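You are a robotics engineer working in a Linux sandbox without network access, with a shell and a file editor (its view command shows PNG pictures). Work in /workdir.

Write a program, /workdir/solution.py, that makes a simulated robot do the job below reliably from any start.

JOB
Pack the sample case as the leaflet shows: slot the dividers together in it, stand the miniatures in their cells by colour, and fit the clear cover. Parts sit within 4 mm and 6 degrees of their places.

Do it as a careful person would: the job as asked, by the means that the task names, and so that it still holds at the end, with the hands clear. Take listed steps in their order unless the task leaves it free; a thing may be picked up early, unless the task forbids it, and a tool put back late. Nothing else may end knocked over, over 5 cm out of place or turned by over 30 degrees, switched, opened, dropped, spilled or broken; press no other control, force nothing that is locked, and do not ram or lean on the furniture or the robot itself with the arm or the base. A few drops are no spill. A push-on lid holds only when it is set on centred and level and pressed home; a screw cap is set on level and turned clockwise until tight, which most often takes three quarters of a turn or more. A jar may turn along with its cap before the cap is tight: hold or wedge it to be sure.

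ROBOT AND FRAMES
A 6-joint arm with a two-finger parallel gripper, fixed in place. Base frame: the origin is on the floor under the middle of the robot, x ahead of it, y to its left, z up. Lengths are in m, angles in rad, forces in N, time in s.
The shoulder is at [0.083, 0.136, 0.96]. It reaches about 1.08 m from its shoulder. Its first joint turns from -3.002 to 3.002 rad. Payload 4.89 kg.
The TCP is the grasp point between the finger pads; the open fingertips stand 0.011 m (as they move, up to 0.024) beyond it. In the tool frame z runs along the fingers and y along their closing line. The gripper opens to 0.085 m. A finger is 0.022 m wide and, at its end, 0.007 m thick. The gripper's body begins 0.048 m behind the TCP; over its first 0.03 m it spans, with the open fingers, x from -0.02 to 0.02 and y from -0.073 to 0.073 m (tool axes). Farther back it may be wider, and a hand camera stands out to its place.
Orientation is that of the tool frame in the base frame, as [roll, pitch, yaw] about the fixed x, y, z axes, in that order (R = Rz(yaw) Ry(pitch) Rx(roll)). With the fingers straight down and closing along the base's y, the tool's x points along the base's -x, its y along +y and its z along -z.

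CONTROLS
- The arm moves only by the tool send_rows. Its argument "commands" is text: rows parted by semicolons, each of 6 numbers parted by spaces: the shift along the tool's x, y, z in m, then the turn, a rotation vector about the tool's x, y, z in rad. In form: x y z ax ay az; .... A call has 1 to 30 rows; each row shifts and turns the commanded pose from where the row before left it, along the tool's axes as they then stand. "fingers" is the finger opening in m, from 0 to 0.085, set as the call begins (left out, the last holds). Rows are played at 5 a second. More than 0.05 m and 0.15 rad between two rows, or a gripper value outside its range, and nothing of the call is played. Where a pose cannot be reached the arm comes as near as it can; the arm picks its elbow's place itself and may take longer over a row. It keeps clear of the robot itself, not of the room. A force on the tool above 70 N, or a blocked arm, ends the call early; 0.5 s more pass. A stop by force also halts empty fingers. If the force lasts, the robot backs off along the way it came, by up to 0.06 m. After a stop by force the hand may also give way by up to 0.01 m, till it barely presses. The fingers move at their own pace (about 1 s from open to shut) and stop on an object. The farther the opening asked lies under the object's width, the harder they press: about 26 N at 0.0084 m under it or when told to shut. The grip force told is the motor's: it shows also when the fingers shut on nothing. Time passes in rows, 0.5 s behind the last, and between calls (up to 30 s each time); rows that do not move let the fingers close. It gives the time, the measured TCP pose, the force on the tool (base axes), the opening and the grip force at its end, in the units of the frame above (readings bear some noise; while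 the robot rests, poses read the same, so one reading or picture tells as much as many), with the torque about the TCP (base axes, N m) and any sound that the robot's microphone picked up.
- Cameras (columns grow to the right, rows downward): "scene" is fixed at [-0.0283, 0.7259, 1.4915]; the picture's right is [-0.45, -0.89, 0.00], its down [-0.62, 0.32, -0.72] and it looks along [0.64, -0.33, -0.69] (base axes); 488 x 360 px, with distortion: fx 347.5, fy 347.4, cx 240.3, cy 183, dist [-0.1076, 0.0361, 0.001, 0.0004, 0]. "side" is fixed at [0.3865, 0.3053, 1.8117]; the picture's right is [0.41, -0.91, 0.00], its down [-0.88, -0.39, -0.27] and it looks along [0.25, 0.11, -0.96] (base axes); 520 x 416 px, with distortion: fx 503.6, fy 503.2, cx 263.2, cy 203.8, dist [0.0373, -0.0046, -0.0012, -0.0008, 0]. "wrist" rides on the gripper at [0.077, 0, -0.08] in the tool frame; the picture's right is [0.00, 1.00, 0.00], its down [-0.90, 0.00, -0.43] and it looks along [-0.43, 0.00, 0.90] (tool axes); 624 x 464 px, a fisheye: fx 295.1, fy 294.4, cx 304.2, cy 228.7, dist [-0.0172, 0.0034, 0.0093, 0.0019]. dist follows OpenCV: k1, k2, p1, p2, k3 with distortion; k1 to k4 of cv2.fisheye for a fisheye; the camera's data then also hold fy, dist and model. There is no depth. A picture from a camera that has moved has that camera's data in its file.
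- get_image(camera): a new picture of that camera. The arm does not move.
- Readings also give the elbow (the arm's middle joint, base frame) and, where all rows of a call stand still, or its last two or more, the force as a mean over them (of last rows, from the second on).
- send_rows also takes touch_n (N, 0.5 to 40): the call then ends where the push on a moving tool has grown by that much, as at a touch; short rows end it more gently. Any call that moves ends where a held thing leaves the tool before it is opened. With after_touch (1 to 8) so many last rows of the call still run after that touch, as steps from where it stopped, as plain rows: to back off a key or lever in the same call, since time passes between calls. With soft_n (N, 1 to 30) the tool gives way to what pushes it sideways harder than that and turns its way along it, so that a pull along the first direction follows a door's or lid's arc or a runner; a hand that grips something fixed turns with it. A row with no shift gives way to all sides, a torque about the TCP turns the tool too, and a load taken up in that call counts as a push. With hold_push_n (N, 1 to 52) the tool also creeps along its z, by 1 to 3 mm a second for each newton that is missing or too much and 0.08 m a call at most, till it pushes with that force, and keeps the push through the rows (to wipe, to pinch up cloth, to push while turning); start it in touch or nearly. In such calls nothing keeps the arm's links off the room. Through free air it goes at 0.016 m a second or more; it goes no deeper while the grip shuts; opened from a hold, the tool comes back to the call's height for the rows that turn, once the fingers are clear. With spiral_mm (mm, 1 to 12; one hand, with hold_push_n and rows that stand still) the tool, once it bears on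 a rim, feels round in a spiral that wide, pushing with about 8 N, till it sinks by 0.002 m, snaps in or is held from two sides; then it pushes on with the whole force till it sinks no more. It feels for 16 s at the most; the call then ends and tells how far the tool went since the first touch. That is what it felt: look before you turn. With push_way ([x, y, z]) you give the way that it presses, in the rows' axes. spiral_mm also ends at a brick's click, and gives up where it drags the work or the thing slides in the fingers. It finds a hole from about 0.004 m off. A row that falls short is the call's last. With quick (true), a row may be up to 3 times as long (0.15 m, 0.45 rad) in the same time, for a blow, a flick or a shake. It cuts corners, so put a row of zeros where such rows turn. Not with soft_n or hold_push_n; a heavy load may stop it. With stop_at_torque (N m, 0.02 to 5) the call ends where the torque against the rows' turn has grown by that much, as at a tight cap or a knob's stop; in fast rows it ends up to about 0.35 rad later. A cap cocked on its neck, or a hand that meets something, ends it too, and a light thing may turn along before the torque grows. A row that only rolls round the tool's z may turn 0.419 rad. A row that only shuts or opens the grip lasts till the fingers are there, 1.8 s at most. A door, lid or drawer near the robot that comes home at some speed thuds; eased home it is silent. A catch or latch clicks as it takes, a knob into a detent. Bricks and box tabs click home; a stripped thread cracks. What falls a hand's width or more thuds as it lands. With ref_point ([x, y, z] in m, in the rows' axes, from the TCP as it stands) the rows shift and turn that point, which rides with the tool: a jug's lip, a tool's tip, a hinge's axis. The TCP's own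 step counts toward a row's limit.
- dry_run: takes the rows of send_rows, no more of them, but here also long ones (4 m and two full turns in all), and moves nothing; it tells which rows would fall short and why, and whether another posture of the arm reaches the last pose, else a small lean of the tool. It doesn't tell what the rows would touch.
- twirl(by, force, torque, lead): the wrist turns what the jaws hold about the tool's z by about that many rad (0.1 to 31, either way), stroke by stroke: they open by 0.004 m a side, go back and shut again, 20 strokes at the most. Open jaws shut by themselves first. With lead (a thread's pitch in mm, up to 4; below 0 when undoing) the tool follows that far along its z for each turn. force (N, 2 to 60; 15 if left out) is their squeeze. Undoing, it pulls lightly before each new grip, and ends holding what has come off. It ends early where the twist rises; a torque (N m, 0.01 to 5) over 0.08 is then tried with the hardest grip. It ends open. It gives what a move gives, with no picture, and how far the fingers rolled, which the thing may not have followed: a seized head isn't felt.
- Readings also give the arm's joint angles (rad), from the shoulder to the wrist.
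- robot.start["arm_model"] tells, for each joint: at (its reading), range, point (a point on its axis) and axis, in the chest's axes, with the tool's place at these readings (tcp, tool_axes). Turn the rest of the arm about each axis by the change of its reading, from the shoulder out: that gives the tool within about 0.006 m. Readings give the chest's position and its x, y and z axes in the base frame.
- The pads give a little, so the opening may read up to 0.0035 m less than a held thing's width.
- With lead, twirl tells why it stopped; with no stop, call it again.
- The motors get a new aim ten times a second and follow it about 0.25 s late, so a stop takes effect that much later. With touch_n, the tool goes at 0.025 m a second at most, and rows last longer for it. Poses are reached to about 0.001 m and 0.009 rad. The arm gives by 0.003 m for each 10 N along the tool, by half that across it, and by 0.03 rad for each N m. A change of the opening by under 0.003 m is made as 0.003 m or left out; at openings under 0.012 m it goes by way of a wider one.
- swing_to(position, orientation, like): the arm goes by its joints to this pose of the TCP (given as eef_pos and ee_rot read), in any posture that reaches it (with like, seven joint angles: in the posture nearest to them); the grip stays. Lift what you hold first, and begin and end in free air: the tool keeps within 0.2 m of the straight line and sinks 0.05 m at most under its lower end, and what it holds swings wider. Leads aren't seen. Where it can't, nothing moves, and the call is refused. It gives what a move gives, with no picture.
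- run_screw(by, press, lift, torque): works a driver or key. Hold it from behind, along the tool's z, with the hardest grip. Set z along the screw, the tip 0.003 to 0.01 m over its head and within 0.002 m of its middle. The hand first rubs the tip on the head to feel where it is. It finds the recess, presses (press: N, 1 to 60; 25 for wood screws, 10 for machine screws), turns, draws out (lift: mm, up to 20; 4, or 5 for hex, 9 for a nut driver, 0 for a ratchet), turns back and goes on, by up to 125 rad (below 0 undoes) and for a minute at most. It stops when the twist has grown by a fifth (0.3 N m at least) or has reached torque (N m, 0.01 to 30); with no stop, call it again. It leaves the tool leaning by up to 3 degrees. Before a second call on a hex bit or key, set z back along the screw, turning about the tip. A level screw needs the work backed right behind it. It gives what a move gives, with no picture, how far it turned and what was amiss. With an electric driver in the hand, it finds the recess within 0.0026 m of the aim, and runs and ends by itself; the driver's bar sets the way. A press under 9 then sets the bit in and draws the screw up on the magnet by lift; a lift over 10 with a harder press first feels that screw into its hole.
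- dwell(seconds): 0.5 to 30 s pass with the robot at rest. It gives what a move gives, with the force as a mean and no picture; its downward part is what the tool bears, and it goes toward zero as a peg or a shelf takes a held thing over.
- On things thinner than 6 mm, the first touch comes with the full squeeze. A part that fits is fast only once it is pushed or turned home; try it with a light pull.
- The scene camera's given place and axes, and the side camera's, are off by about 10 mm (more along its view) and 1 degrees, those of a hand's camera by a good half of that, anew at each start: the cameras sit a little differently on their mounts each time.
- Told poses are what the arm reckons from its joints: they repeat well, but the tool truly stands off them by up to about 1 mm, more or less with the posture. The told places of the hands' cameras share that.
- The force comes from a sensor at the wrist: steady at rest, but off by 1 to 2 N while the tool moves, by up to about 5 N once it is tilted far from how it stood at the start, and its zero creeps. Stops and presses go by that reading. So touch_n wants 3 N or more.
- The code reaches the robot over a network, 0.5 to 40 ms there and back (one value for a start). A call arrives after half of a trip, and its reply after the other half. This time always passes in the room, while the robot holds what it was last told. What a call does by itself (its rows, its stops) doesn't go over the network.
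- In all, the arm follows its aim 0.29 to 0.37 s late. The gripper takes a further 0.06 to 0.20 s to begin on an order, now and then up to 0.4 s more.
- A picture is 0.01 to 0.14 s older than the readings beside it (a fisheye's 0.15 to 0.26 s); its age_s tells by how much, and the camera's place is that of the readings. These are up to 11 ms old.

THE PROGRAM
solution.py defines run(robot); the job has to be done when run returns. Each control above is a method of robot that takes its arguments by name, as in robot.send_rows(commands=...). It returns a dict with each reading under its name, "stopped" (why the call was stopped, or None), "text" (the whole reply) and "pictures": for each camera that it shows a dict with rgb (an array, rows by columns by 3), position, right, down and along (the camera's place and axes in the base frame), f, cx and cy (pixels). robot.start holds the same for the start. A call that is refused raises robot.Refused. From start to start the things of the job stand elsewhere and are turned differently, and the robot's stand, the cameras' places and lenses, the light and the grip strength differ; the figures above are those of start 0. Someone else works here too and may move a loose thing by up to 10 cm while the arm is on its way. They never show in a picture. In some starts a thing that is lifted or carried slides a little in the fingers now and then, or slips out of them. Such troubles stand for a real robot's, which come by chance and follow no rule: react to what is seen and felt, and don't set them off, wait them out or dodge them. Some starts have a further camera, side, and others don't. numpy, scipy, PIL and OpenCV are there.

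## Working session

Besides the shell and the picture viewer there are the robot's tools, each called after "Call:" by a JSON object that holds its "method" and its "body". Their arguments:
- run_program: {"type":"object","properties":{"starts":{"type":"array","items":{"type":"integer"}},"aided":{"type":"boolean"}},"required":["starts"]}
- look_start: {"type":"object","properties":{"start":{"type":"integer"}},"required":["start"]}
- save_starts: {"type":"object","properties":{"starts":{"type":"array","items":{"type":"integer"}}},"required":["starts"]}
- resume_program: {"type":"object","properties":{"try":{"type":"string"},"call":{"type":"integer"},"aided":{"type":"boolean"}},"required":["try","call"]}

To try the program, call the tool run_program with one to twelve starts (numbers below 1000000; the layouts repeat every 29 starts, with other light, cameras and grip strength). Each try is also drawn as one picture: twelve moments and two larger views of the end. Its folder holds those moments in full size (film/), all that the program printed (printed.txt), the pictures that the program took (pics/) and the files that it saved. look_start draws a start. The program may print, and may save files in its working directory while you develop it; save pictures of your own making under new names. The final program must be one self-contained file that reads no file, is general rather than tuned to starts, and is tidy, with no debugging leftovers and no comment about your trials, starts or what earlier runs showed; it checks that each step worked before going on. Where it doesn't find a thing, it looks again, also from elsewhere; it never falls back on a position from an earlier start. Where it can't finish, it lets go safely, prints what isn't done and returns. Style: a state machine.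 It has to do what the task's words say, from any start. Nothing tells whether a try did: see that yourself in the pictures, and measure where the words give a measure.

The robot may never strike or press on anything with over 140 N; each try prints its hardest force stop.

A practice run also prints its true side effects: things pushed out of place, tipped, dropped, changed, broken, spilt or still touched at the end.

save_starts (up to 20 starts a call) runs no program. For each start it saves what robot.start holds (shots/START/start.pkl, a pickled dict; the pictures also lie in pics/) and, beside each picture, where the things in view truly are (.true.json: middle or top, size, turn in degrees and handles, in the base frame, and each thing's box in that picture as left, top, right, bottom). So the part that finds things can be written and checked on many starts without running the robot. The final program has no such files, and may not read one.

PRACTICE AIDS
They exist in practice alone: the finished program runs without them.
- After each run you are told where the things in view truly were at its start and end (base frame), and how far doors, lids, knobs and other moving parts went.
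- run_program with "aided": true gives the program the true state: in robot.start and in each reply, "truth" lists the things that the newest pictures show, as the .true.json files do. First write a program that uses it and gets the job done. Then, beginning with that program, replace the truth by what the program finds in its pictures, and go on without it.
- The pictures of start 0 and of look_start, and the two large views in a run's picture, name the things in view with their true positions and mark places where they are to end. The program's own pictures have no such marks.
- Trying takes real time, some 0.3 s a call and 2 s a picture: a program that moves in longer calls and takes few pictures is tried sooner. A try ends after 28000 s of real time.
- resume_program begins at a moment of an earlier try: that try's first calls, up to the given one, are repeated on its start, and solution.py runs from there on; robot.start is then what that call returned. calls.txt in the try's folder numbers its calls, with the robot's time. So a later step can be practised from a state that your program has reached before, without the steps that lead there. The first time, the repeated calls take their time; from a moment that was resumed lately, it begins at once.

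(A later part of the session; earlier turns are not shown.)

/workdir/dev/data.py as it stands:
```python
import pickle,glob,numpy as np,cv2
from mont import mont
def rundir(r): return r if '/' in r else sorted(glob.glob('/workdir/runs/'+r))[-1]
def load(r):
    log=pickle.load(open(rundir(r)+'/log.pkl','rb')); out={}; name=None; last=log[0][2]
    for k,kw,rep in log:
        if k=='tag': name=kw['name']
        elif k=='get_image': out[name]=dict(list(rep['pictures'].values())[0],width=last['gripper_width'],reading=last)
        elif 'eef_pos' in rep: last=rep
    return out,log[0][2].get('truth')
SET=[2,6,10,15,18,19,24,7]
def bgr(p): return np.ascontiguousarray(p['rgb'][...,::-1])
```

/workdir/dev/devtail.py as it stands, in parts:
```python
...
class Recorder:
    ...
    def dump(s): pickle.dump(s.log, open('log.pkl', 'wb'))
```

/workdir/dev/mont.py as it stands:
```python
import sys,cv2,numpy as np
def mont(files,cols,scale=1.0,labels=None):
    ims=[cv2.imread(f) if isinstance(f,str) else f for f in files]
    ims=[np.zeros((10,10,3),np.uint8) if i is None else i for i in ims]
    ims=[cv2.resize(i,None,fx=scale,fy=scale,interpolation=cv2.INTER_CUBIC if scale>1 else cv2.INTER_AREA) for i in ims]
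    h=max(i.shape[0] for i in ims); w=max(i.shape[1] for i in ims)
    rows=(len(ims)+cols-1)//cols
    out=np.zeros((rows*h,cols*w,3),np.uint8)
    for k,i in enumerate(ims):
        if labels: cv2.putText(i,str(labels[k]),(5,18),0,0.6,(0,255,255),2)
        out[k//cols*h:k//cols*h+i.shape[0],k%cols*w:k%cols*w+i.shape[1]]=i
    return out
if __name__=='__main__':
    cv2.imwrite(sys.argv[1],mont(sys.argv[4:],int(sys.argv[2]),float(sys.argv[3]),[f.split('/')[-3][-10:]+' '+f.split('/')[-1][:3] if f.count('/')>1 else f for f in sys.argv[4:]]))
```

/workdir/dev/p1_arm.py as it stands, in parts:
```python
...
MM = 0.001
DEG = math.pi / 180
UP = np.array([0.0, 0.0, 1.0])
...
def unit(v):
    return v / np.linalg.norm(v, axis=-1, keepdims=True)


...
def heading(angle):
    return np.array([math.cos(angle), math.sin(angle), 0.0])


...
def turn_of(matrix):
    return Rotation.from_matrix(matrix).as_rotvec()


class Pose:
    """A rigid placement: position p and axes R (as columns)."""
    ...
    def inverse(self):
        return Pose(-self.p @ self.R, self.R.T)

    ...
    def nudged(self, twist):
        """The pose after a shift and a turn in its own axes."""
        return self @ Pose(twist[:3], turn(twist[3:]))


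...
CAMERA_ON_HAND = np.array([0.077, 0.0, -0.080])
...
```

View /workdir/tmp/a.png

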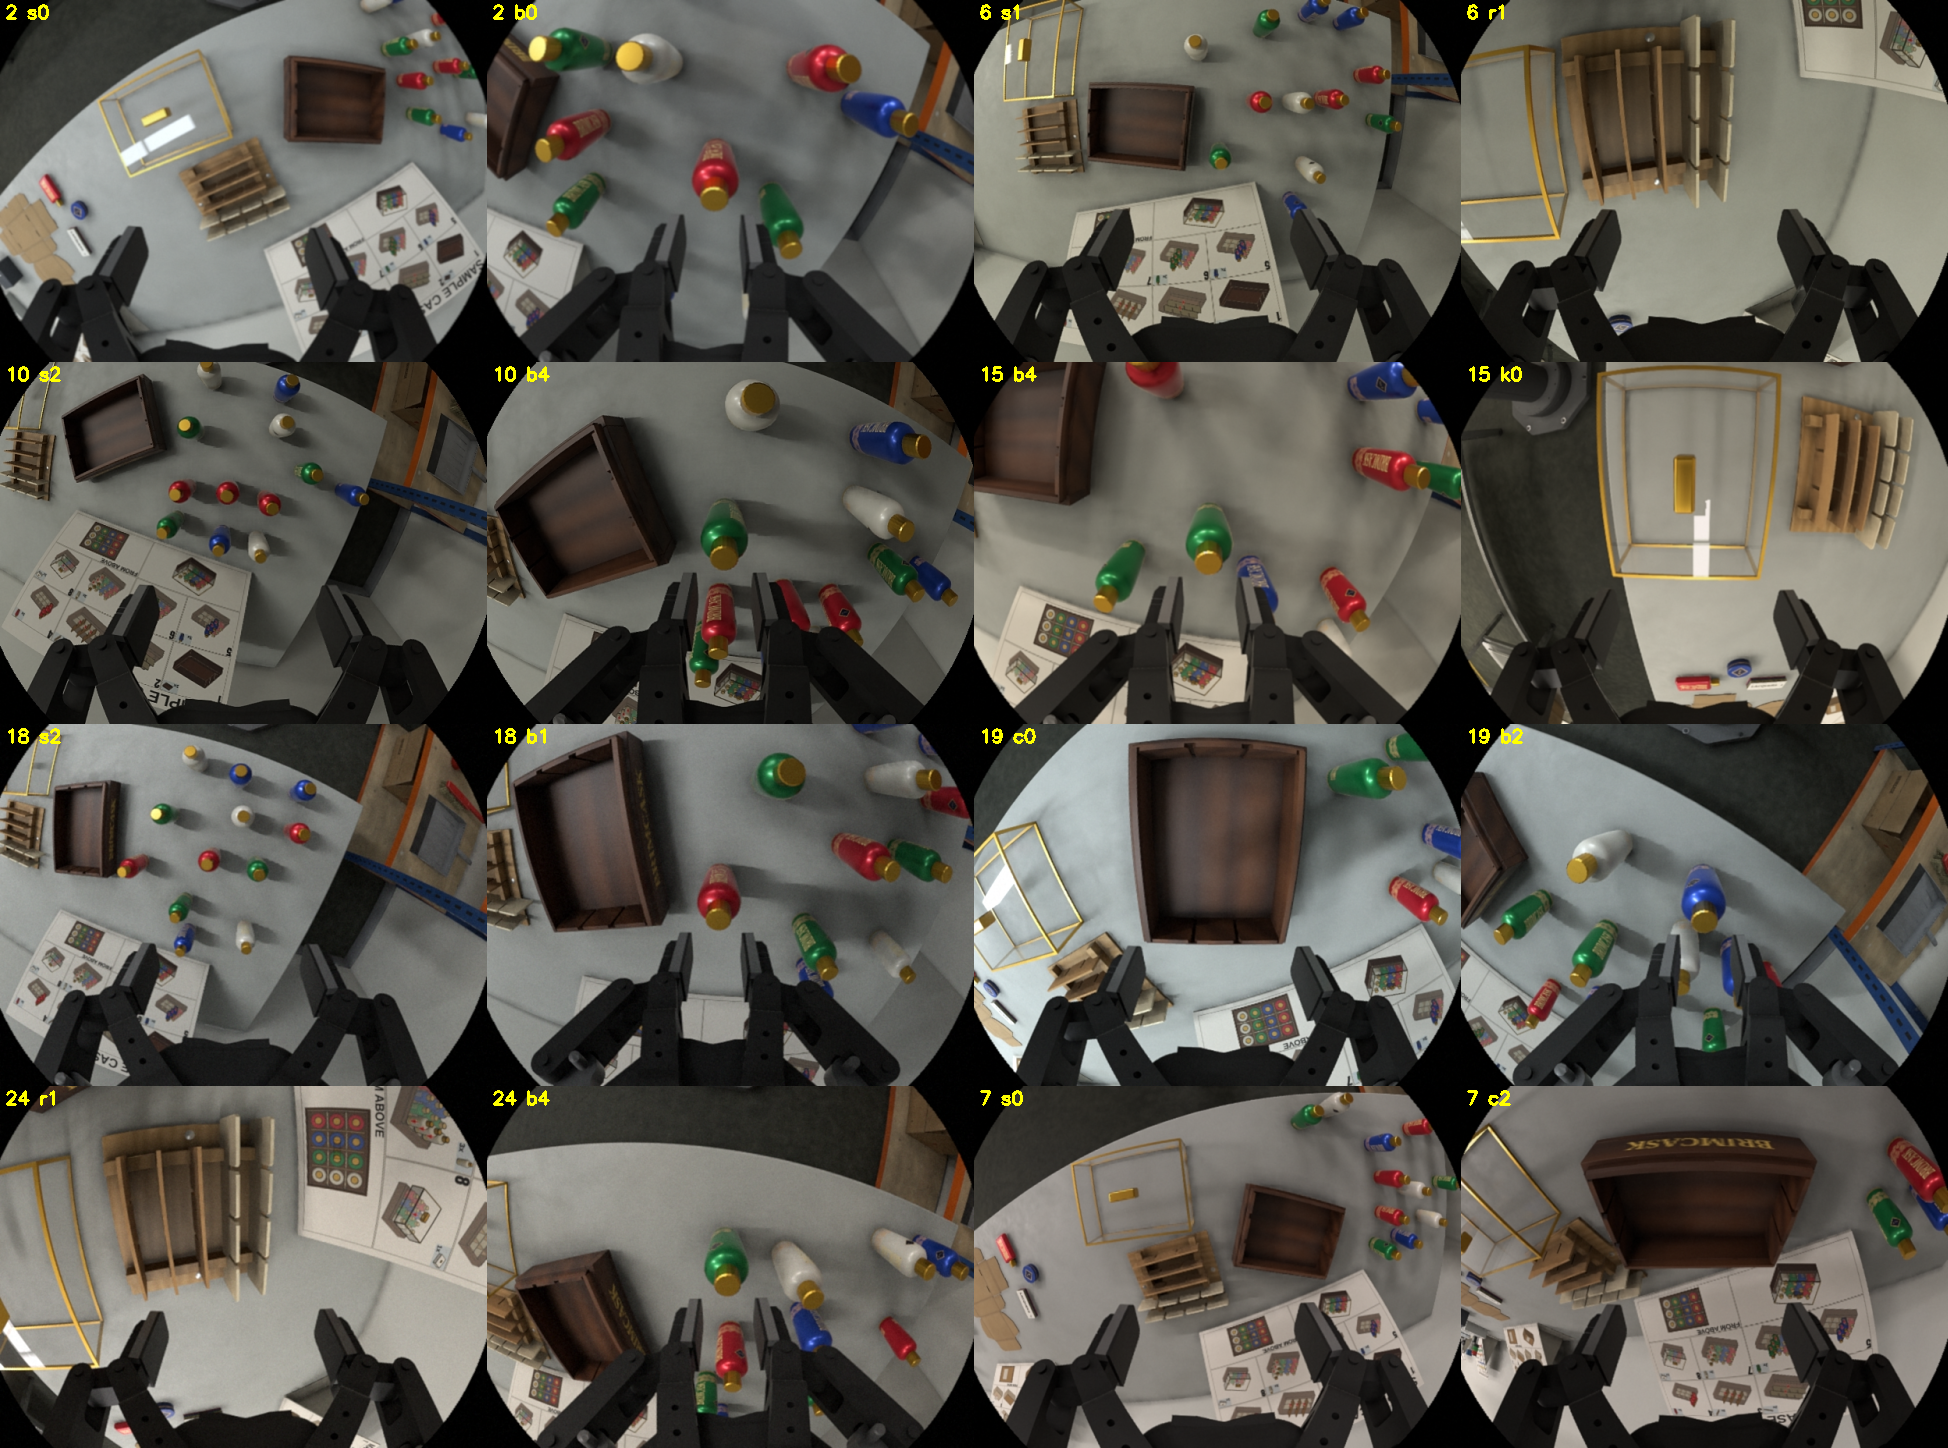

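```bash
cd /workdir/dev; cat > p2_eye.py <<'E'


# ---------------------------------------------------------------- pictures

def ramp(value, low, high):
    return np.clip((value - low) / (high - low), 0, 1)


def box(x, y, z):
    """Corners of a box; a number stands for a span about zero. All in mm."""
    spans = [(-s / 2, s / 2) if np.isscalar(s) else s for s in (x, y, z)]
    return np.array(list(itertools.product(*spans)), float) * MM


def lathe(*profile):
    """Points of a round solid from (radius, height) pairs in mm."""
    angles = np.linspace(0, 2 * math.pi, 48, endpoint=False)
    return np.vstack([np.c_[r * np.cos(angles), r * np.sin(angles), np.full(48, z)] for r, z in profile]) * MM


def fingertip(opening):
    """How far the fingertips stand beyond the TCP."""
    return float(np.interp(opening, [0.0, 0.02, 0.04, 0.06, 0.085], [0.024, 0.0237, 0.022, 0.0185, 0.011]))


def camera_on_hand():
    along = unit(np.array([-0.43, 0.0, 0.903]))
    right = np.array([0.0, 1.0, 0.0])
    return Pose(CAMERA_ON_HAND, np.column_stack([right, np.cross(along, right), along]))


class View:
    """A picture of the hand camera, with colours relative to the grey of the table."""

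    def __init__(self, picture, opening, mount=None):
        u, _, vt = np.linalg.svd(np.column_stack([picture["right"], picture["down"], picture["along"]]))
        self.told = Pose(picture["position"], u @ vt)
        self.pose = self.told @ (mount or Pose())
        self.hand = self.told @ camera_on_hand().inverse()
        self.focal = np.array([picture["f"], picture["fy"]], float)
        self.centre = np.array([picture["cx"], picture["cy"]], float)
        self.bend = np.array(picture["dist"], float)
        rgb = picture["rgb"].astype(np.float32)
        self.clear = self.unhidden(rgb.shape[:2], opening, 2.0 if mount else 9.0)
        seen = rgb[self.clear > 0]
        pale = seen[np.ptp(seen, axis=1) < 0.25 * seen.max(axis=1)]
        pale = pale if len(pale) > 500 else seen
        level = pale.sum(axis=1)
        self.rgb = rgb / np.median(pale[level > 0.6 * np.percentile(level, 90)], axis=0)
        self.maps = {}

    def unhidden(self, size, opening, margin):
        """1 where the picture shows the room, 0 on the gripper and outside the lens."""
        rows, columns = np.indices(size)
        clear = np.hypot(columns - self.centre[0], rows - self.centre[1]) < 1.04 * self.focal[0]
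        clear = clear.astype(np.uint8)
        half, tip = opening / 2 / MM, fingertip(opening) / MM + margin
        pieces = [box((-20, 20 + margin), (y, y + 20), (-75, -26 + margin)) for y in range(-90, 90, 20)]
        for side in (-1, 1):
            pieces.append(box(22 + 2 * margin, (half - margin, half + 8 + margin), (-30, tip)) * [1, side, 1])
            pieces.append(box(27 + 2 * margin, (half - margin, half + 20 + margin), (-60, tip - 36)) * [1, side, 1])
        for piece in pieces:
            cv2.fillConvexPoly(clear, cv2.convexHull(self.pixels(self.hand(piece)).astype(np.int32)), 0)
        return cv2.erode(clear, np.ones((5, 5), np.uint8), borderValue=0).astype(np.float32)

    def pixels(self, points, pose=None):
        pose = pose or self.pose
        c = (np.asarray(points) - pose.p) @ pose.R
        radius = np.hypot(c[..., 0], c[..., 1]) + 1e-12
        angle = np.minimum(np.arctan2(radius, c[..., 2]), 1.5)
        bent = angle * np.polyval(np.r_[self.bend[::-1], 1.0], angle * angle)
        return c[..., :2] * (bent / radius)[..., None] * self.focal + self.centre

    def map(self, name):
        if name not in self.maps:
            if name in CONTRASTS:
                self.maps[name] = self.rgb @ np.array(CONTRASTS[name], np.float32)
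            else:
                r, g, b = cv2.split(cv2.GaussianBlur(self.rgb, (0, 0), 0.8) + 0.03)
                self.maps[name] = LIKENESS[name](r, g, b).astype(np.float32)
        return self.maps[name]

    @staticmethod
    def read(image, pixels):
        grid = pixels.astype(np.float32).reshape(-1, pixels.shape[-2], 2)
        values = cv2.remap(image, grid, None, cv2.INTER_LINEAR)
        return values.reshape(pixels.shape[:-1] + image.shape[2:])

    def at(self, name, points):
        """A map's values at points of the room, and whether the picture shows them."""
        pixels = self.pixels(points)
        return self.read(self.map(name), pixels), self.read(self.clear, pixels)


# Linear mixes of red, green and blue in which a part stands out brighter than what is around it.
CONTRASTS = {
    "dark": (-1 / 3, -1 / 3, -1 / 3),
    "yellow": (0.4, 0.6, -1.0),
    "wood": (1.2, 0.4, -1.1),
    "pale": (1 / 3, 1 / 3, 1 / 3),
    "reddish": (1.0, -0.7, -0.3),
    "bluish": (-0.5, -0.5, 1.0),
    "greenish": (-0.7, 1.0, -0.3),
}

# How much a colour looks like a material, from 0 to 1.
LIKENESS = {
    "case": lambda r, g, b: (ramp(r / g, 1.04, 1.16) * ramp(g, 0.72, 0.52) * ramp(r / g, 2.6, 2.1)
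                             * ramp(g / b, 1.55, 1.3)),
    "gold": lambda r, g, b: ramp(b / g, 0.66, 0.46) * ramp(g / r, 0.55, 0.66) * ramp(g / r, 1.15, 1.05),
    "brass": lambda r, g, b: ramp(b / g, 0.90, 0.65) * ramp(g / r, 0.60, 0.72) * ramp(g / r, 1.12, 1.02),
    "tan": lambda r, g, b: (ramp(b / g, 0.92, 0.82) * ramp(b / g, 0.35, 0.48) * ramp(g / r, 0.55, 0.65)
                            * ramp(g / r, 1.05, 0.99)),
    "cream": lambda r, g, b: (ramp(b / g, 0.94, 0.88) * ramp(b / g, 0.62, 0.72) * ramp(g / r, 0.86, 0.92)
                              * ramp(g, 0.5, 0.8)),
    "red": lambda r, g, b: ramp(r / g, 1.6, 2.4) * ramp(r, 0.3, 0.5) * ramp(b / g, 0.7, 0.9),
    "blue": lambda r, g, b: ramp(b / np.maximum(r, g), 1.2, 1.7),
    "green": lambda r, g, b: ramp(g / r, 1.25, 1.8) * ramp(g / b, 1.05, 1.3),
    "white": lambda r, g, b: (ramp(np.minimum(np.minimum(r, g), b) / np.maximum(np.maximum(r, g), b), 0.68, 0.8)
                              * ramp(g, 0.45, 0.7)),
}


# ---------------------------------------------------------------- fitting outlines

def silhouette(view, points):
    """The corners of a convex solid that lie on its outline, in order around it."""
    towards = unit(points.mean(axis=0) - view.pose.p)
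    across = unit(np.cross(towards, view.pose.R[:, 0]))
    local = (points - view.pose.p) @ np.column_stack([across, np.cross(towards, across), towards])
    flat = local[:, :2] / np.maximum(local[:, 2:], 1e-3)
    return points[cv2.convexHull(flat.astype(np.float32), returnPoints=False)[:, 0]]


def covered(view, rim, points, margin):
    """Whether points are seen inside an outline, or outside it by less than an angle."""
    rays = unit(rim - view.pose.p)
    walls = np.cross(rays, np.roll(rays, -1, axis=0))
    walls = unit(walls[np.linalg.norm(walls, axis=1) > 1e-9])
    walls *= np.sign(walls @ rays.mean(axis=0))[:, None]
    return (unit(points - view.pose.p) @ walls.T).min(axis=1) > -margin


def outline(view, pose, pieces, hiders=(), spacing=4.0):
    """Spots on the visible outline of a part: own coordinates, pixels and outward normals."""
    rims = [silhouette(view, pose(piece)) for piece in pieces]
    points, normals = [], []
    for rim in rims:
        loop = np.vstack([rim, rim[:1]])
        sides = np.diff(loop, axis=0)
        lengths = np.linalg.norm(np.diff(view.pixels(loop), axis=0), axis=1) + 1e-6
        starts = np.r_[0, np.cumsum(lengths)]
        count = max(8, int(starts[-1] / spacing))
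        where = (np.arange(count) + 0.5) * starts[-1] / count
        index = np.searchsorted(starts, where) - 1
        spots = loop[index] + sides[index] * ((where - starts[index]) / lengths[index])[:, None]
        outward = unit(np.cross(sides[index], spots - view.pose.p))
        outward *= np.sign(((spots - rim.mean(axis=0)) * outward).sum(axis=1))[:, None]
        keep = np.ones(count, bool)
        for other in rims:
            if other is not rim:
                keep &= ~covered(view, other, spots, 0.0)
        for other in hiders:
            keep &= ~covered(view, silhouette(view, other), spots, 0.012)
        along = unit(view.pixels(spots + 1e-4 * unit(sides[index])) - view.pixels(spots))
        normal = along[:, ::-1] * [1, -1]
        normal *= np.sign(((view.pixels(spots + 1e-4 * outward) - view.pixels(spots)) * normal).sum(axis=1))[:, None]
        points.append(spots[keep])
        normals.append(normal[keep])
    points, normals = np.vstack(points), np.vstack(normals)
    pixels = view.pixels(points)
    shown = view.read(view.clear, pixels) > 0.99 if len(points) else np.zeros(0, bool)
    return pose.inverse()(points[shown]), pixels[shown], normals[shown]


def find_edges(view, contrast, pixels, normals, reach, least):
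    """How far out along each normal the contrast drops most, and whether it drops enough."""
    steps = np.arange(-reach - 3, reach + 3.01, 0.5)
    lines = pixels[:, None] + steps[:, None] * normals[:, None]
    aside = normals[:, None, ::-1] * [1, -1]
    profile = np.mean([view.read(view.map(contrast), lines + k * aside) for k in (-1.2, 0, 1.2)], axis=0)
    drop = -2 * gaussian_filter1d(profile, 1.6, axis=1, order=1)[:, 5:-5]
    steps = steps[5:-5]
    peaks = (drop[:, 1:-1] >= drop[:, :-2]) & (drop[:, 1:-1] > drop[:, 2:])
    merit = np.where(peaks, drop[:, 1:-1] * (1 - 0.5 * (steps[1:-1] / reach) ** 2), 0)
    best = merit.argmax(axis=1) + 1
    before, peak, after = (drop[np.arange(len(best)), best + k] for k in (-1, 0, 1))
    offset = steps[best] + 0.25 * (before - after) / np.minimum(before - 2 * peak + after, -1e-6)
    return offset, (merit.max(axis=1) > 0) & (peak > least)


@dataclass
class Look:
    """Convex pieces of a part whose joint outline shows in one contrast."""
    pieces: list
    contrast: str
    least: float = 0.04


@dataclass
class Fit:
    pose: Pose
    support: float
    spots: int
    spread: np.ndarray
    mount: Pose = None


ON_TABLE = (1, 1, 0, 0, 0, 1)
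SLIDING = (1, 1, 0, 0, 0, 0)


def fit(views, pose, looks, freedom, reaches=(10, 6, 3, 2), hiders=(), mount=None):
    """Lays a part's outline onto the edges in the views.

    `freedom` is how far (m, rad) each of the part's six coordinates may be expected to be off.
    Where a `mount` is given, the camera's seat on the hand is fitted as well.
    """
    give = np.r_[freedom, [0.01] * 3 + [0.02] * 3 if mount else []]
    active = np.flatnonzero(give)
    first_pose, first_mount, state = pose, mount, np.zeros(len(give))

    def placed(values):
        return first_pose.nudged(values[:6]), mount and first_mount.nudged(values[6:])

    def misses(values, marks):
        part, seat = placed(values)
        return np.concatenate([((view.pixels(part(own), seat and view.told @ seat) - target) * normal).sum(axis=1)
                               for view, own, target, normal in marks])

    result = Fit(pose, 0.0, 0, np.full(6, np.inf), mount)
    for reach in reaches:
        marks, total = [], 0
        for view, look in itertools.product(views, looks):
            if mount:
                view.pose = view.told @ result.mount
            own, pixels, normals = outline(view, result.pose, look.pieces, hiders)
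            total += len(own)
            if len(own):
                offset, found = find_edges(view, look.contrast, pixels, normals, reach, look.least)
                marks.append((view, own[found], (pixels + offset[:, None] * normals)[found], normals[found]))
        if sum(len(mark[1]) for mark in marks) < 8:
            return Fit(result.pose, 0.0, total, np.full(6, np.inf), result.mount)
        miss = misses(state, marks)
        slopes = np.column_stack([(misses(state + 1e-5 * np.eye(len(give))[k], marks) - miss) / 1e-5 for k in active])
        prior = np.diag(1 / give[active] ** 2)
        change = np.zeros(len(active))
        for scale in np.geomspace(reach / 2, max(reach / 8, 0.35), 6):
            weight = 1 / (1 + ((miss + slopes @ change) / scale) ** 2) ** 2
            normal_matrix = slopes.T @ (slopes * weight[:, None]) + prior
            change = -np.linalg.solve(normal_matrix, slopes.T @ (weight * miss) + prior @ state[active])
        state[active] += change
        spread = np.zeros(len(give))
        spread[active] = np.sqrt(np.diag(np.linalg.inv(normal_matrix)))
        part, seat = placed(state)
        result = Fit(part, np.sum(np.abs(miss + slopes @ change) < 1.0) / total, total, spread[:6], seat)
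    return result


# ---------------------------------------------------------------- searching the table

class Plan:
    """A square grid on the table, onto which pictures are laid at any height."""

    def __init__(self, centre, half, pitch):
        self.pitch = pitch
        ticks = np.arange(-round(half / pitch), round(half / pitch) + 1) * pitch
        self.x, self.y = np.meshgrid(centre[0] + ticks, centre[1] + ticks)

    def lay(self, views, name, z):
        """The mean of a map over the views that show each place, steeper looks counting more."""
        points = np.dstack([self.x, self.y, np.full_like(self.x, z)])
        total = weights = 0
        for view in views:
            values, shown = view.at(name, points)
            weight = shown * unit(view.pose.p - points)[..., 2] ** 6
            total, weights = total + values * weight, weights + weight
        return (total / (weights + 1e-3)).astype(np.float32)

    def stencil(self, yaw, zones):
        """A kernel that sums the weighted means over rectangular frames (weight, outer size, inner size)."""
        half = math.ceil(max(math.hypot(*outer) for _, outer, _ in zones) * MM / 2 / self.pitch)
        x, y = np.meshgrid(*[np.arange(-half, half + 1) * self.pitch] * 2)
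        along = np.abs(x * math.cos(yaw) + y * math.sin(yaw))
        across = np.abs(y * math.cos(yaw) - x * math.sin(yaw))

        def within(size):
            return (ramp(size[0] * MM / 2 - along, -self.pitch / 2, self.pitch / 2)
                    * ramp(size[1] * MM / 2 - across, -self.pitch / 2, self.pitch / 2))

        kernel = 0
        for weight, outer, inner in zones:
            area = within(outer) - (within(inner) if inner else 0)
            kernel = kernel + weight * area / area.sum()
        return kernel.astype(np.float32)

    def peaks(self, score, apart, least, most):
        """Grid indices of the highest scores that lie some way apart."""
        score, found = score.copy(), []
        while len(found) < most and score.max() > least:
            index = np.unravel_index(score.argmax(), score.shape)
            found.append(index)
            score[np.hypot(self.x - self.x[index], self.y - self.y[index]) < apart] = -1
        return found

    def search(self, image, zones, z, least, most=3, step=5 * DEG):
        """The best level poses for a rectangular pattern, each with its score."""
        yaws = np.arange(0, math.pi, step)
        scores = np.array([cv2.filter2D(image, -1, self.stencil(yaw, zones), borderType=cv2.BORDER_CONSTANT)
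                           for yaw in yaws])
        best = scores.max(axis=0)
        return [(Pose.level([self.x[i], self.y[i], z], yaws[scores[:, i[0], i[1]].argmax()]), float(best[i]))
                for i in self.peaks(best, 0.04, least, most)]
E
cat > t1.py <<'E'
exec(open('p1_arm.py').read()+open('p2_eye.py').read())
from data import *
ims=[];lab=[]
for s,n in ((2,'s0'),(6,'s1'),(15,'k0'),(19,'c0'),(10,'b4')):
    D,T=load('006_start%d'%s); p=D[n]; v=View(p,p['width'])
    ims.append((np.clip(v.rgb*150*(0.5+0.5*v.clear[...,None]),0,255)).astype(np.uint8)[...,::-1].copy())
    for tri in (('case','tan','cream'),('gold','brass','white'),('red','green','blue')):
        ims.append((np.dstack([v.map(k) for k in tri[::-1]])*255).astype(np.uint8))
cv2.imwrite('../tmp/a.png',mont(ims,4,0.75))
for s in SET[:3]:
  D,T=load('006_start%d'%s)
  for n,p in list(D.items())[::4]:
    r=p['reading']; h=Pose(r['eef_pos'],Rotation.from_euler('xyz',r['ee_rot']).as_matrix()); d=h.inverse()@View(p,0.08).hand
    print(s,n,(d.p*1e3).round(2),(turn_of(d.R)*1e3).round(1))
E
python3 t1.py
```

```text
2 s0 [ 0.28  0.59 -0.51] [0.  0.1 0.4]
2 c1 [-0.9   0.12 -0.4 ] [-0.9 -0.6  1.3]
2 c5 [0.27 0.55 0.07] [-0.4 -0.1  1.3]
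2 b0 [-0.43  0.52 -0.2 ] [-1.3  0.1  0.2]
2 b4 [-0.31  0.48 -0.12] [-1.8 -1.   0.5]
6 s0 [ 0.17  0.61 -0.1 ] [-0.3 -0.4 -1.4]
6 c1 [-0.   -0.19  0.14] [-0.5 -0.8 -1.7]
6 c5 [-0.25  0.34  0.16] [-1.7 -0.2 -0.5]
6 b0 [-0.13  0.21 -0.05] [ 0.4  0.2 -1.3]
6 b4 [ 0.02  0.02 -0.17] [ 0.2 -1.  -1.2]
10 s0 [-0.13  0.59 -0.05] [ 0.4 -0.4 -1.6]
10 c1 [-0.3  -0.5  -0.26] [ 0.7 -0.1 -0.8]
10 c5 [-0.37  0.32  0.  ] [-0.3 -0.5 -1.1]
10 b0 [-0.46  0.32 -0.31] [-1.  -0.8 -0.2]
10 b4 [-0.59  0.14 -0.19] [-1.2  0.2 -0.7]
```

View /workdir/tmp/a.png

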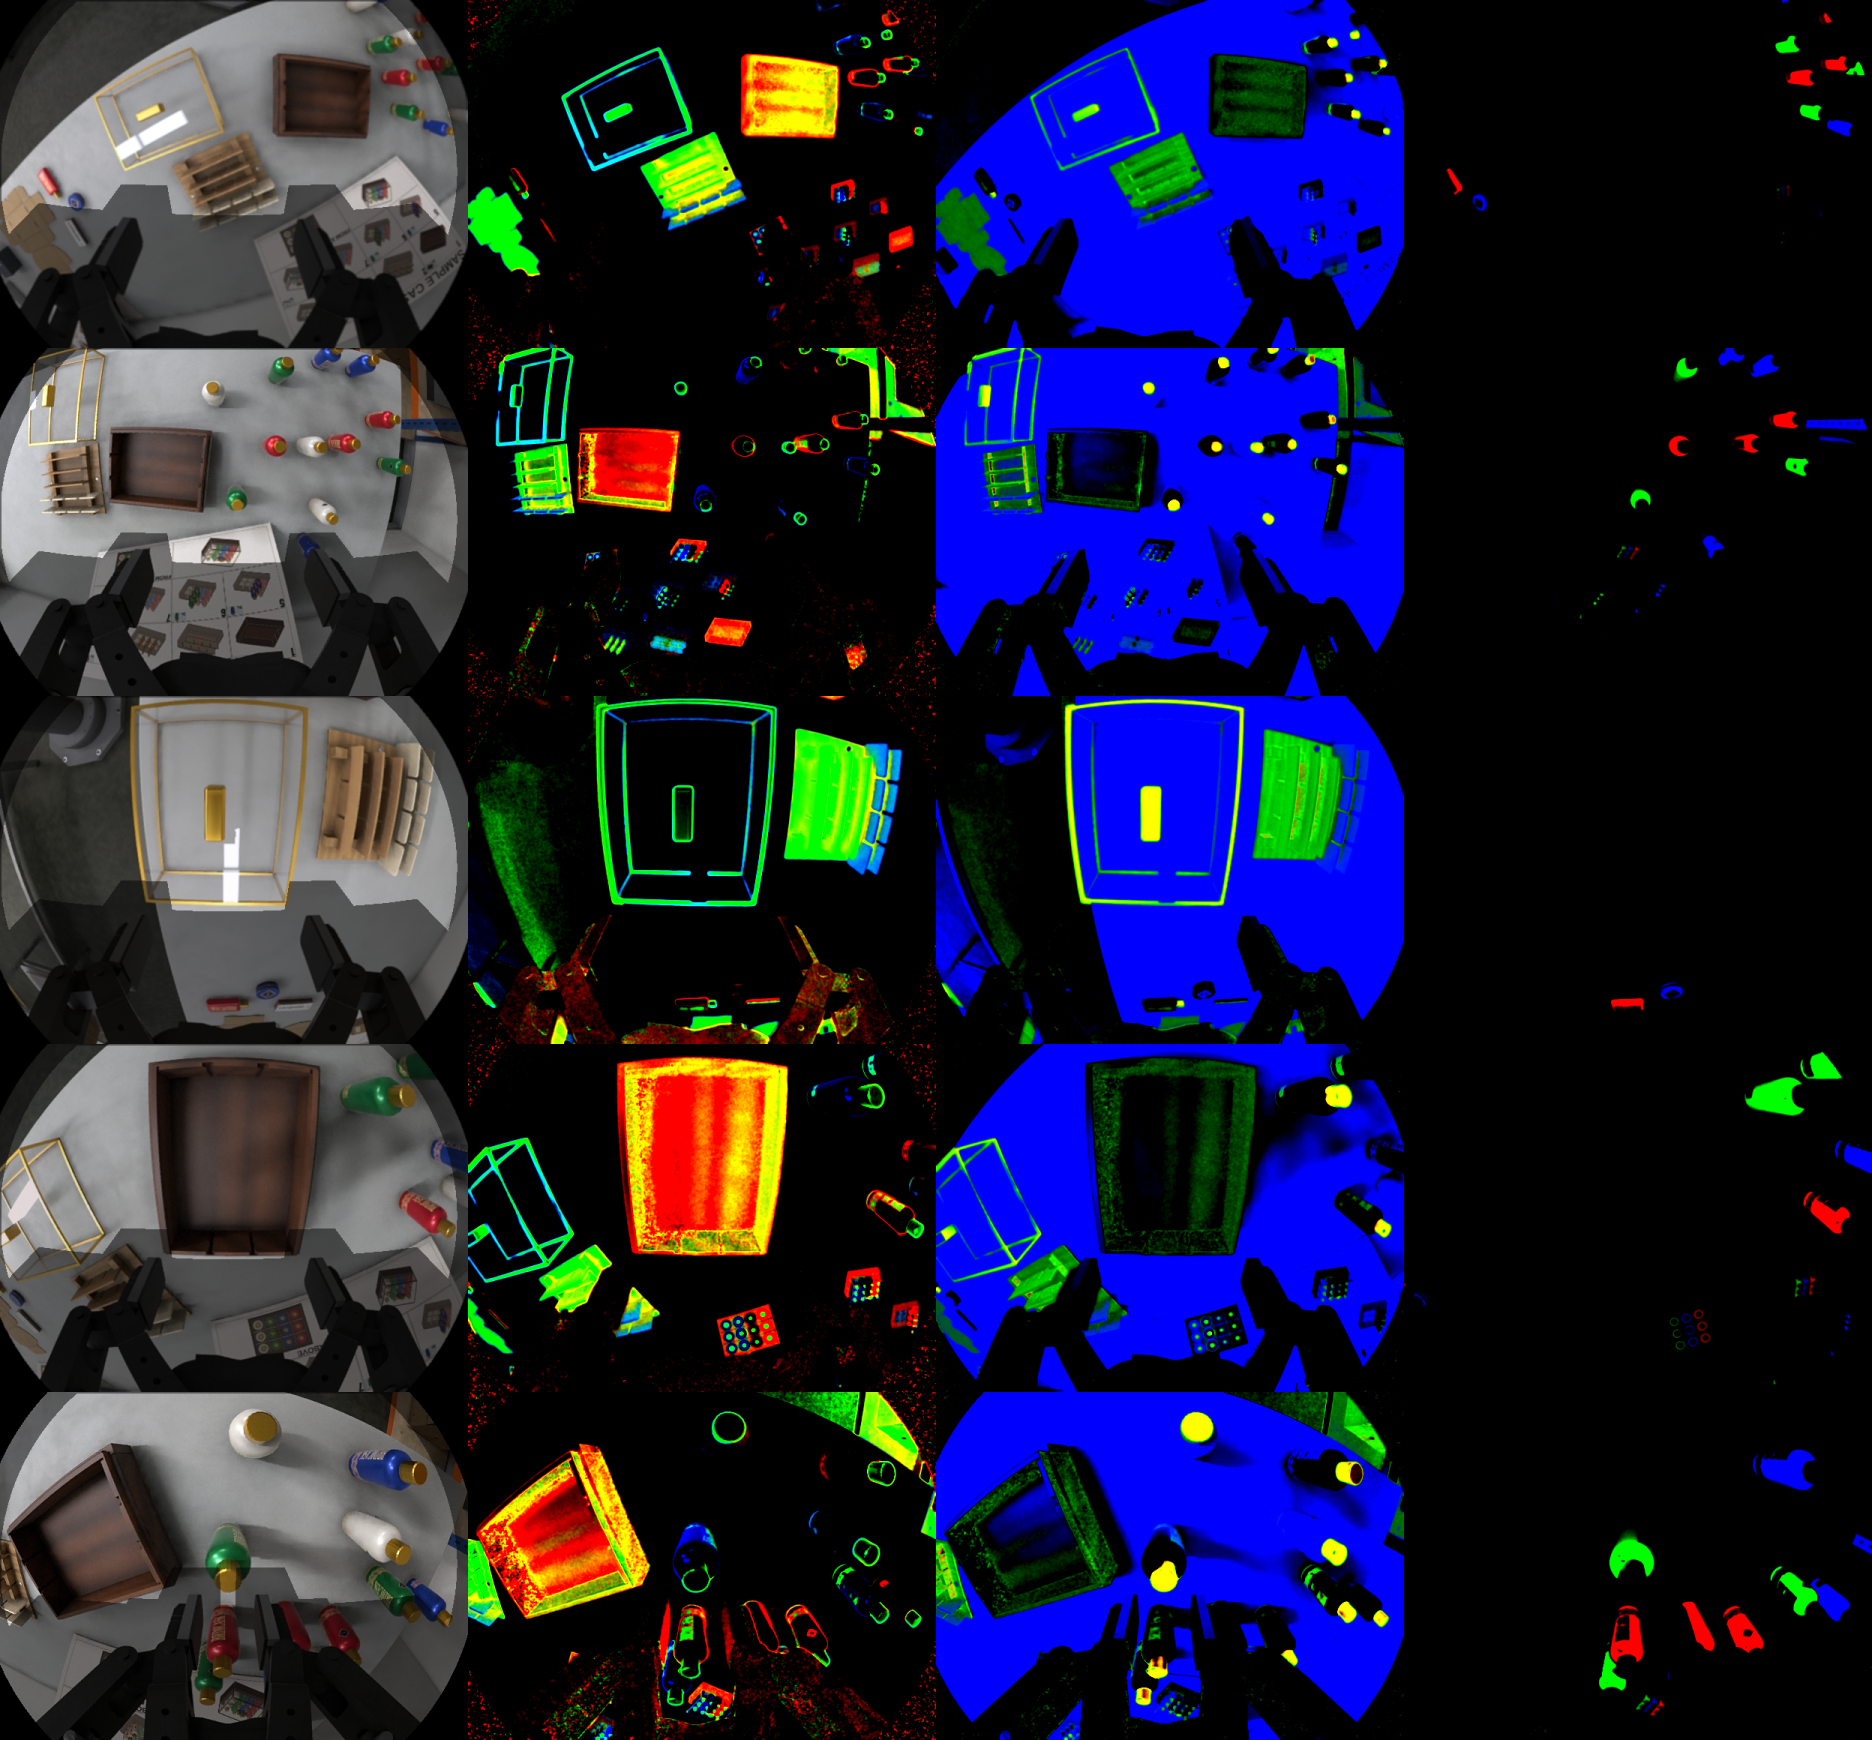

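```bash
cd /workdir/dev; cat > t2.py <<'E'
exec(open('p1_arm.py').read()+open('p2_eye.py').read())
from data import *
from scipy.optimize import least_squares
import time
np.set_printoptions(suppress=True,linewidth=200,precision=2)
def look(g): return [Look([box(g[0],g[1],(0,g[2])),box(g[3],g[4],(30,54))],'dark',0.05)]
g0=np.array([194.5,150.5,44,182,138])
for s in SET:
  D,T=load('006_start%d'%s); c=[t for t in T if t['name']=='sample case'][0]
  for mode in (0,1):
    V=[View(D['c%d'%k],0.085) for k in range(6)]
    if mode:
        for k,v in enumerate(V):
            r=D['c%d'%k]['reading']; v.told=v.pose=Pose(r['eef_pos'],Rotation.from_euler('xyz',r['ee_rot']).as_matrix())@camera_on_hand()
    P=Pose.level(c['centre'][:2]+[0.74],c['yaw']*DEG); t0=time.time()
    f=fit(V,P,look(g0),(1,1,0.002,0,0,1),(20,12,6,3,2,2),mount=Pose())
    per=[]
    for v in V:
        v.pose=v.told@f.mount; h=fit([v],f.pose,look(g0),(1,1,1,0,0,1),(3,2,2)); per.append(np.r_[(h.pose.p-f.pose.p)*1e3,(h.pose.yaw-f.pose.yaw)*1e3,h.support])
    per=np.array(per)
    print(s,mode,'sup %.2f'%f.support,'case',(f.pose.p-(c['centre'][:2]+[0.74]))*1e3,'mount',f.mount.p*1e3,turn_of(f.mount.R)*1e3,'rms',np.sqrt((per**2).mean(0)),'%.1fs'%(time.time()-t0))
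E
python3 t2.py
```

```text
2 0 sup 0.91 case [0.36 0.81 1.32] mount [ 5.74 -1.77  1.07] [0.68 4.89 5.97] rms [0.11 0.18 0.12 0.73 0.92] 0.2s
2 1 sup 0.91 case [0.8  0.09 0.53] mount [ 7.26 -1.86  1.43] [ 0.16 -1.61  4.6 ] rms [0.21 0.08 0.17 1.14 0.92] 0.1s
6 0 sup 0.91 case [-0.72  0.61  1.04] mount [-1.15  7.48 -0.11] [4.69 6.54 1.15] rms [0.18 0.09 0.24 0.6  0.92] 0.1s
6 1 sup 0.91 case [-0.73  0.03  0.61] mount [-1.25  7.12  0.03] [ 3.86  8.98 -4.91] rms [0.16 0.2  0.19 1.2  0.92] 0.1s
10 0 sup 0.95 case [-0.18  0.78  1.03] mount [ 0.04 -0.45  1.5 ] [-4.68 -1.29  1.54] rms [0.17 0.09 0.12 0.68 0.95] 0.1s
10 1 sup 0.94 case [0.04 0.24 0.31] mount [ 0.2  -1.03  1.74] [-6.66 -4.02  6.23] rms [0.19 0.26 0.13 0.92 0.95] 0.1s
15 0 sup 0.95 case [ 0.29 -1.2   0.7 ] mount [-1.18 -2.74 -0.73] [ 2.09 12.17 -3.14] rms [0.2  0.21 0.22 0.69 0.95] 0.1s
15 1 sup 0.95 case [ 0.48 -0.35  0.95] mount [-0.67 -2.22 -1.18] [ 2.38 10.65 -4.52] rms [0.05 0.19 0.34 0.52 0.95] 0.1s
18 0 sup 0.95 case [0.49 0.91 0.03] mount [  3.98  -1.68 -13.  ] [-5.86  8.3  -8.09] rms [0.2  0.29 0.32 0.55 0.98] 0.1s
18 1 sup 0.96 case [0.03 0.19 0.5 ] mount [  3.89  -1.89 -14.11] [-9.09  5.55  3.47] rms [0.25 0.21 0.27 0.75 0.97] 0.1s
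19 0 sup 0.89 case [ 0.4  -0.2   0.78] mount [-4.48 -1.49 -8.46] [-0.87 -1.78 -1.51] rms [0.21 0.17 0.31 1.12 0.89] 0.1s
19 1 sup 0.89 case [-0.13 -0.34  0.71] mount [-3.61 -1.65 -8.69] [-2.02 -6.85  2.71] rms [0.14 0.11 0.18 0.95 0.89] 0.1s
24 0 sup 0.98 case [0.26 0.38 0.92] mount [-2.77 -2.48 -7.68] [-0.95  5.11  8.98] rms [0.15 0.21 0.2  0.68 0.99] 0.1s
24 1 sup 0.98 case [ 0.28 -0.04  0.78] mount [-2.45 -1.92 -7.63] [0.72 4.93 6.2 ] rms [0.11 0.15 0.22 0.38 0.99] 0.1s
7 0 sup 0.90 case [0.7  0.56 0.76] mount [-3.29  1.65 -0.33] [-9.32  4.23  6.81] rms [0.22 0.5  0.12 0.88 0.92] 0.1s
7 1 sup 0.83 case [ 0.52 -0.44 -0.63] mount [-3.48  0.43  0.54] [-12.81   4.19   7.15] rms [0.42 0.64 0.31 0.88 0.91] 0.1s
```

```bash
cd /workdir/dev; python3 - <<'E'
s=open('p2_eye.py').read()
s=s.replace('''    def __init__(self, picture, opening, mount=None):
        u, _, vt = np.linalg.svd(np.column_stack([picture["right"], picture["down"], picture["along"]]))
        self.told = Pose(picture["position"], u @ vt)
        self.pose = self.told @ (mount or Pose())
        self.hand = self.told @ camera_on_hand().inverse()
''','''    def __init__(self, picture, hand, opening, mount=None):
        self.hand = hand
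        self.pose = hand @ (mount or camera_on_hand())
''').replace('view.told @','view.hand @')
open('p2_eye.py','w').write(s)
E
cat >> data.py <<'E'
def mkview(G,p,mount=None):
    r=p['reading']; return G['View'](p,G['Pose'](r['eef_pos'],G['Rotation'].from_euler('xyz',r['ee_rot']).as_matrix()),p['width'],mount)
np.set_printoptions(suppress=True,linewidth=200,precision=2)
E
cat > t3.py <<'E'
exec(open('p1_arm.py').read()+open('p2_eye.py').read())
from data import *
def look(g): return [Look([box(g[0],g[1],(0,g[2])),box(g[3],g[4],(30,54))],'dark',0.05)]
g=np.array([194.5,150.5,44,182,138])
S=[]
for s in SET:
  D,T=load('006_start%d'%s); c=[t for t in T if t['name']=='sample case'][0]
  S.append(([mkview(globals(),D['c%d'%k]) for k in range(6)],Pose.level(c['centre'][:2]+[0.74],c['yaw']*DEG)))
for it in range(4):
  A=[];B=[]
  for V,P in S:
    f=fit(V,P,look(g),(1,1,0.0001,0,0,1),(20,12,6,3,2,2),mount=camera_on_hand())
    for v in V:
        v.pose=v.hand@f.mount; h=fit([v],f.pose,look(g),(3e-4,3e-4,3e-4,1e-3,1e-3,1e-3),(2,2))
        own,px,n=outline(v,h.pose,look(g)[0].pieces); off,ok=find_edges(v,'dark',px,n,2,0.1); ok&=abs(off)<1
        o=own/MM; top=o[:,2]>53.9; led=abs(o[:,2]-g[2])<0.01; bot=o[:,2]<0.01
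        ex=(abs(abs(o[:,0])-np.where(top,g[3],g[0])/2)<.01); ey=(abs(abs(o[:,1])-np.where(top,g[4],g[1])/2)<.01)
        ok&=top|led|bot
        def d(vec): return ((v.pixels(h.pose(own+vec*1e-4))-px)*n).sum(1)*10
        sx=np.sign(o)*[.5,0,0]; sy=np.sign(o)*[0,.5,0]
        J=np.c_[d(sx)*(ex&~top),d(sy)*(ey&~top),d(UP)*led,d(sx)*(ex&top),d(sy)*(ey&top),bot*1.,np.ones(len(o))]
        A.append(J[ok]);B.append(off[ok])
  A=np.vstack(A);B=np.concatenate(B); x=np.linalg.lstsq(A[:,:6],B,rcond=None)[0]; x7=np.linalg.lstsq(A,B,rcond=None)[0]; g=g+x[:5]; print(g,x[5],B.std(),x7)
import pickle
M={}
for s,(V,P) in zip(SET,S):
    f=fit(V,P,look(g),(1,1,0.001,0,0,1),(20,12,6,3,2,2),mount=camera_on_hand()); M[s]=(f.mount.p,f.mount.R,f.pose.p[2]); print(s,f.support,(f.pose.p-P.p)*1e3,(f.mount.p-CAMERA_ON_HAND)*1e3)
pickle.dump(M,open('mounts.pkl','wb'))
E
python3 t3.py
```

```text
[194.45 150.59  43.91 181.91 138.09] -0.08748079233747572 0.1957170216003963 [ 0.31  0.45  0.03  0.52  0.7  -0.01 -0.29]
[194.47 150.68  43.78 181.91 138.14] -0.10924332259914558 0.1892003633322277 [ 0.46  0.53  0.02  0.75  0.79 -0.02 -0.36]
[194.53 150.76  43.63 181.93 138.16] -0.13248221042620414 0.1848084983917202 [ 0.55  0.58 -0.    0.84  0.8  -0.04 -0.4 ]
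[194.57 150.81  43.52 181.93 138.12] -0.13013844064454327 0.18434587358206636 [ 0.53  0.54  0.04  0.8   0.74 -0.04 -0.39]
2 0.9133858267716536 [0.83 0.1  0.83] [0.92 7.   1.94]
6 0.9123669123669124 [-0.71  0.07  0.88] [-6.06 -1.55 -3.11]
10 0.9443976411120472 [0.08 0.25 0.71] [ 0.09 -0.5   1.73]
15 0.9480037140204272 [ 0.54 -0.34  1.18] [ 2.69 -0.85 -0.26]
18 0.975 [0.   0.18 0.5 ] [  8.04   3.7  -11.7 ]
19 0.8900523560209425 [-0.14 -0.29  0.86] [ 5.49 -3.46 -7.09]
24 0.9827429609445958 [ 0.21 -0.1   0.93] [ 5.28 -2.5  -6.14]
7 0.8414634146341463 [ 0.57 -0.46 -0.29] [-0.35 -3.65  0.13]
```

```bash
cd /workdir/dev; cat >> data.py <<'E'
def mount_of(G,s):
    m=pickle.load(open('/workdir/dev/mounts.pkl','rb'))[s]; return G['Pose'](m[0],m[1]),m[2]
def ortho(v,o,a,b,w,h,res,name=None,gain=150,grid=0.01):
    W,H=int(w/res),int(h/res); x,y=np.meshgrid((np.arange(W)-W/2+.5)*res,(np.arange(H)-H/2+.5)*res)
    px=v.pixels(np.array(o)+x[...,None]*a+y[...,None]*b)
    im=v.read(v.rgb,px) if name is None else np.dstack([v.read(v.map(name),px)]*3)
    im=np.clip(im*gain,0,255).astype(np.uint8)[...,::-1].copy()
    for k in range(-30,31):
        u=int(round(W/2+k*grid/res-.5)); t=int(round(H/2+k*grid/res-.5))
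        for yy in (0,H//2,H-8): cv2.line(im,(u,yy),(u,yy+(6 if k else 14)),(0,255,255),1)
        for xx in (0,W//2,W-8): cv2.line(im,(xx,t),(xx+(6 if k else 14),t),(0,255,255),1)
    return im
E
cat > t4.py <<'E'
exec(open('p1_arm.py').read()+open('p2_eye.py').read())
from data import *
ims=[]; u=heading(-45*DEG); w=heading(45*DEG)
for s in (6,18,15,19):
  D,T=load('006_start%d'%s); m,z=mount_of(globals(),s)
  c=np.array(sorted([t['centre'] for t in T if 'short' in t['name']])[2])*[1,1,0]
  v=mkview(globals(),D['r1'],m); v0=mkview(globals(),D['r0'],m); v1=mkview(globals(),D['s0'],m)
  ims+=[ortho(v,c+UP*(z+0.006),u,-w,.23,.2,.0005),ortho(v,c+UP*(z+0.05),u,-w,.23,.2,.0005,'wood',250),ortho(v0,c+UP*(z+0.05),u,-w,.23,.2,.0005,'wood',250),ortho(v1,c+UP*(z+0.05),u,-w,.23,.2,.0005,'wood',250)]
cv2.imwrite('../tmp/a.png',mont(ims,4))
E
python3 t4.py
```

```text
(no output)
```

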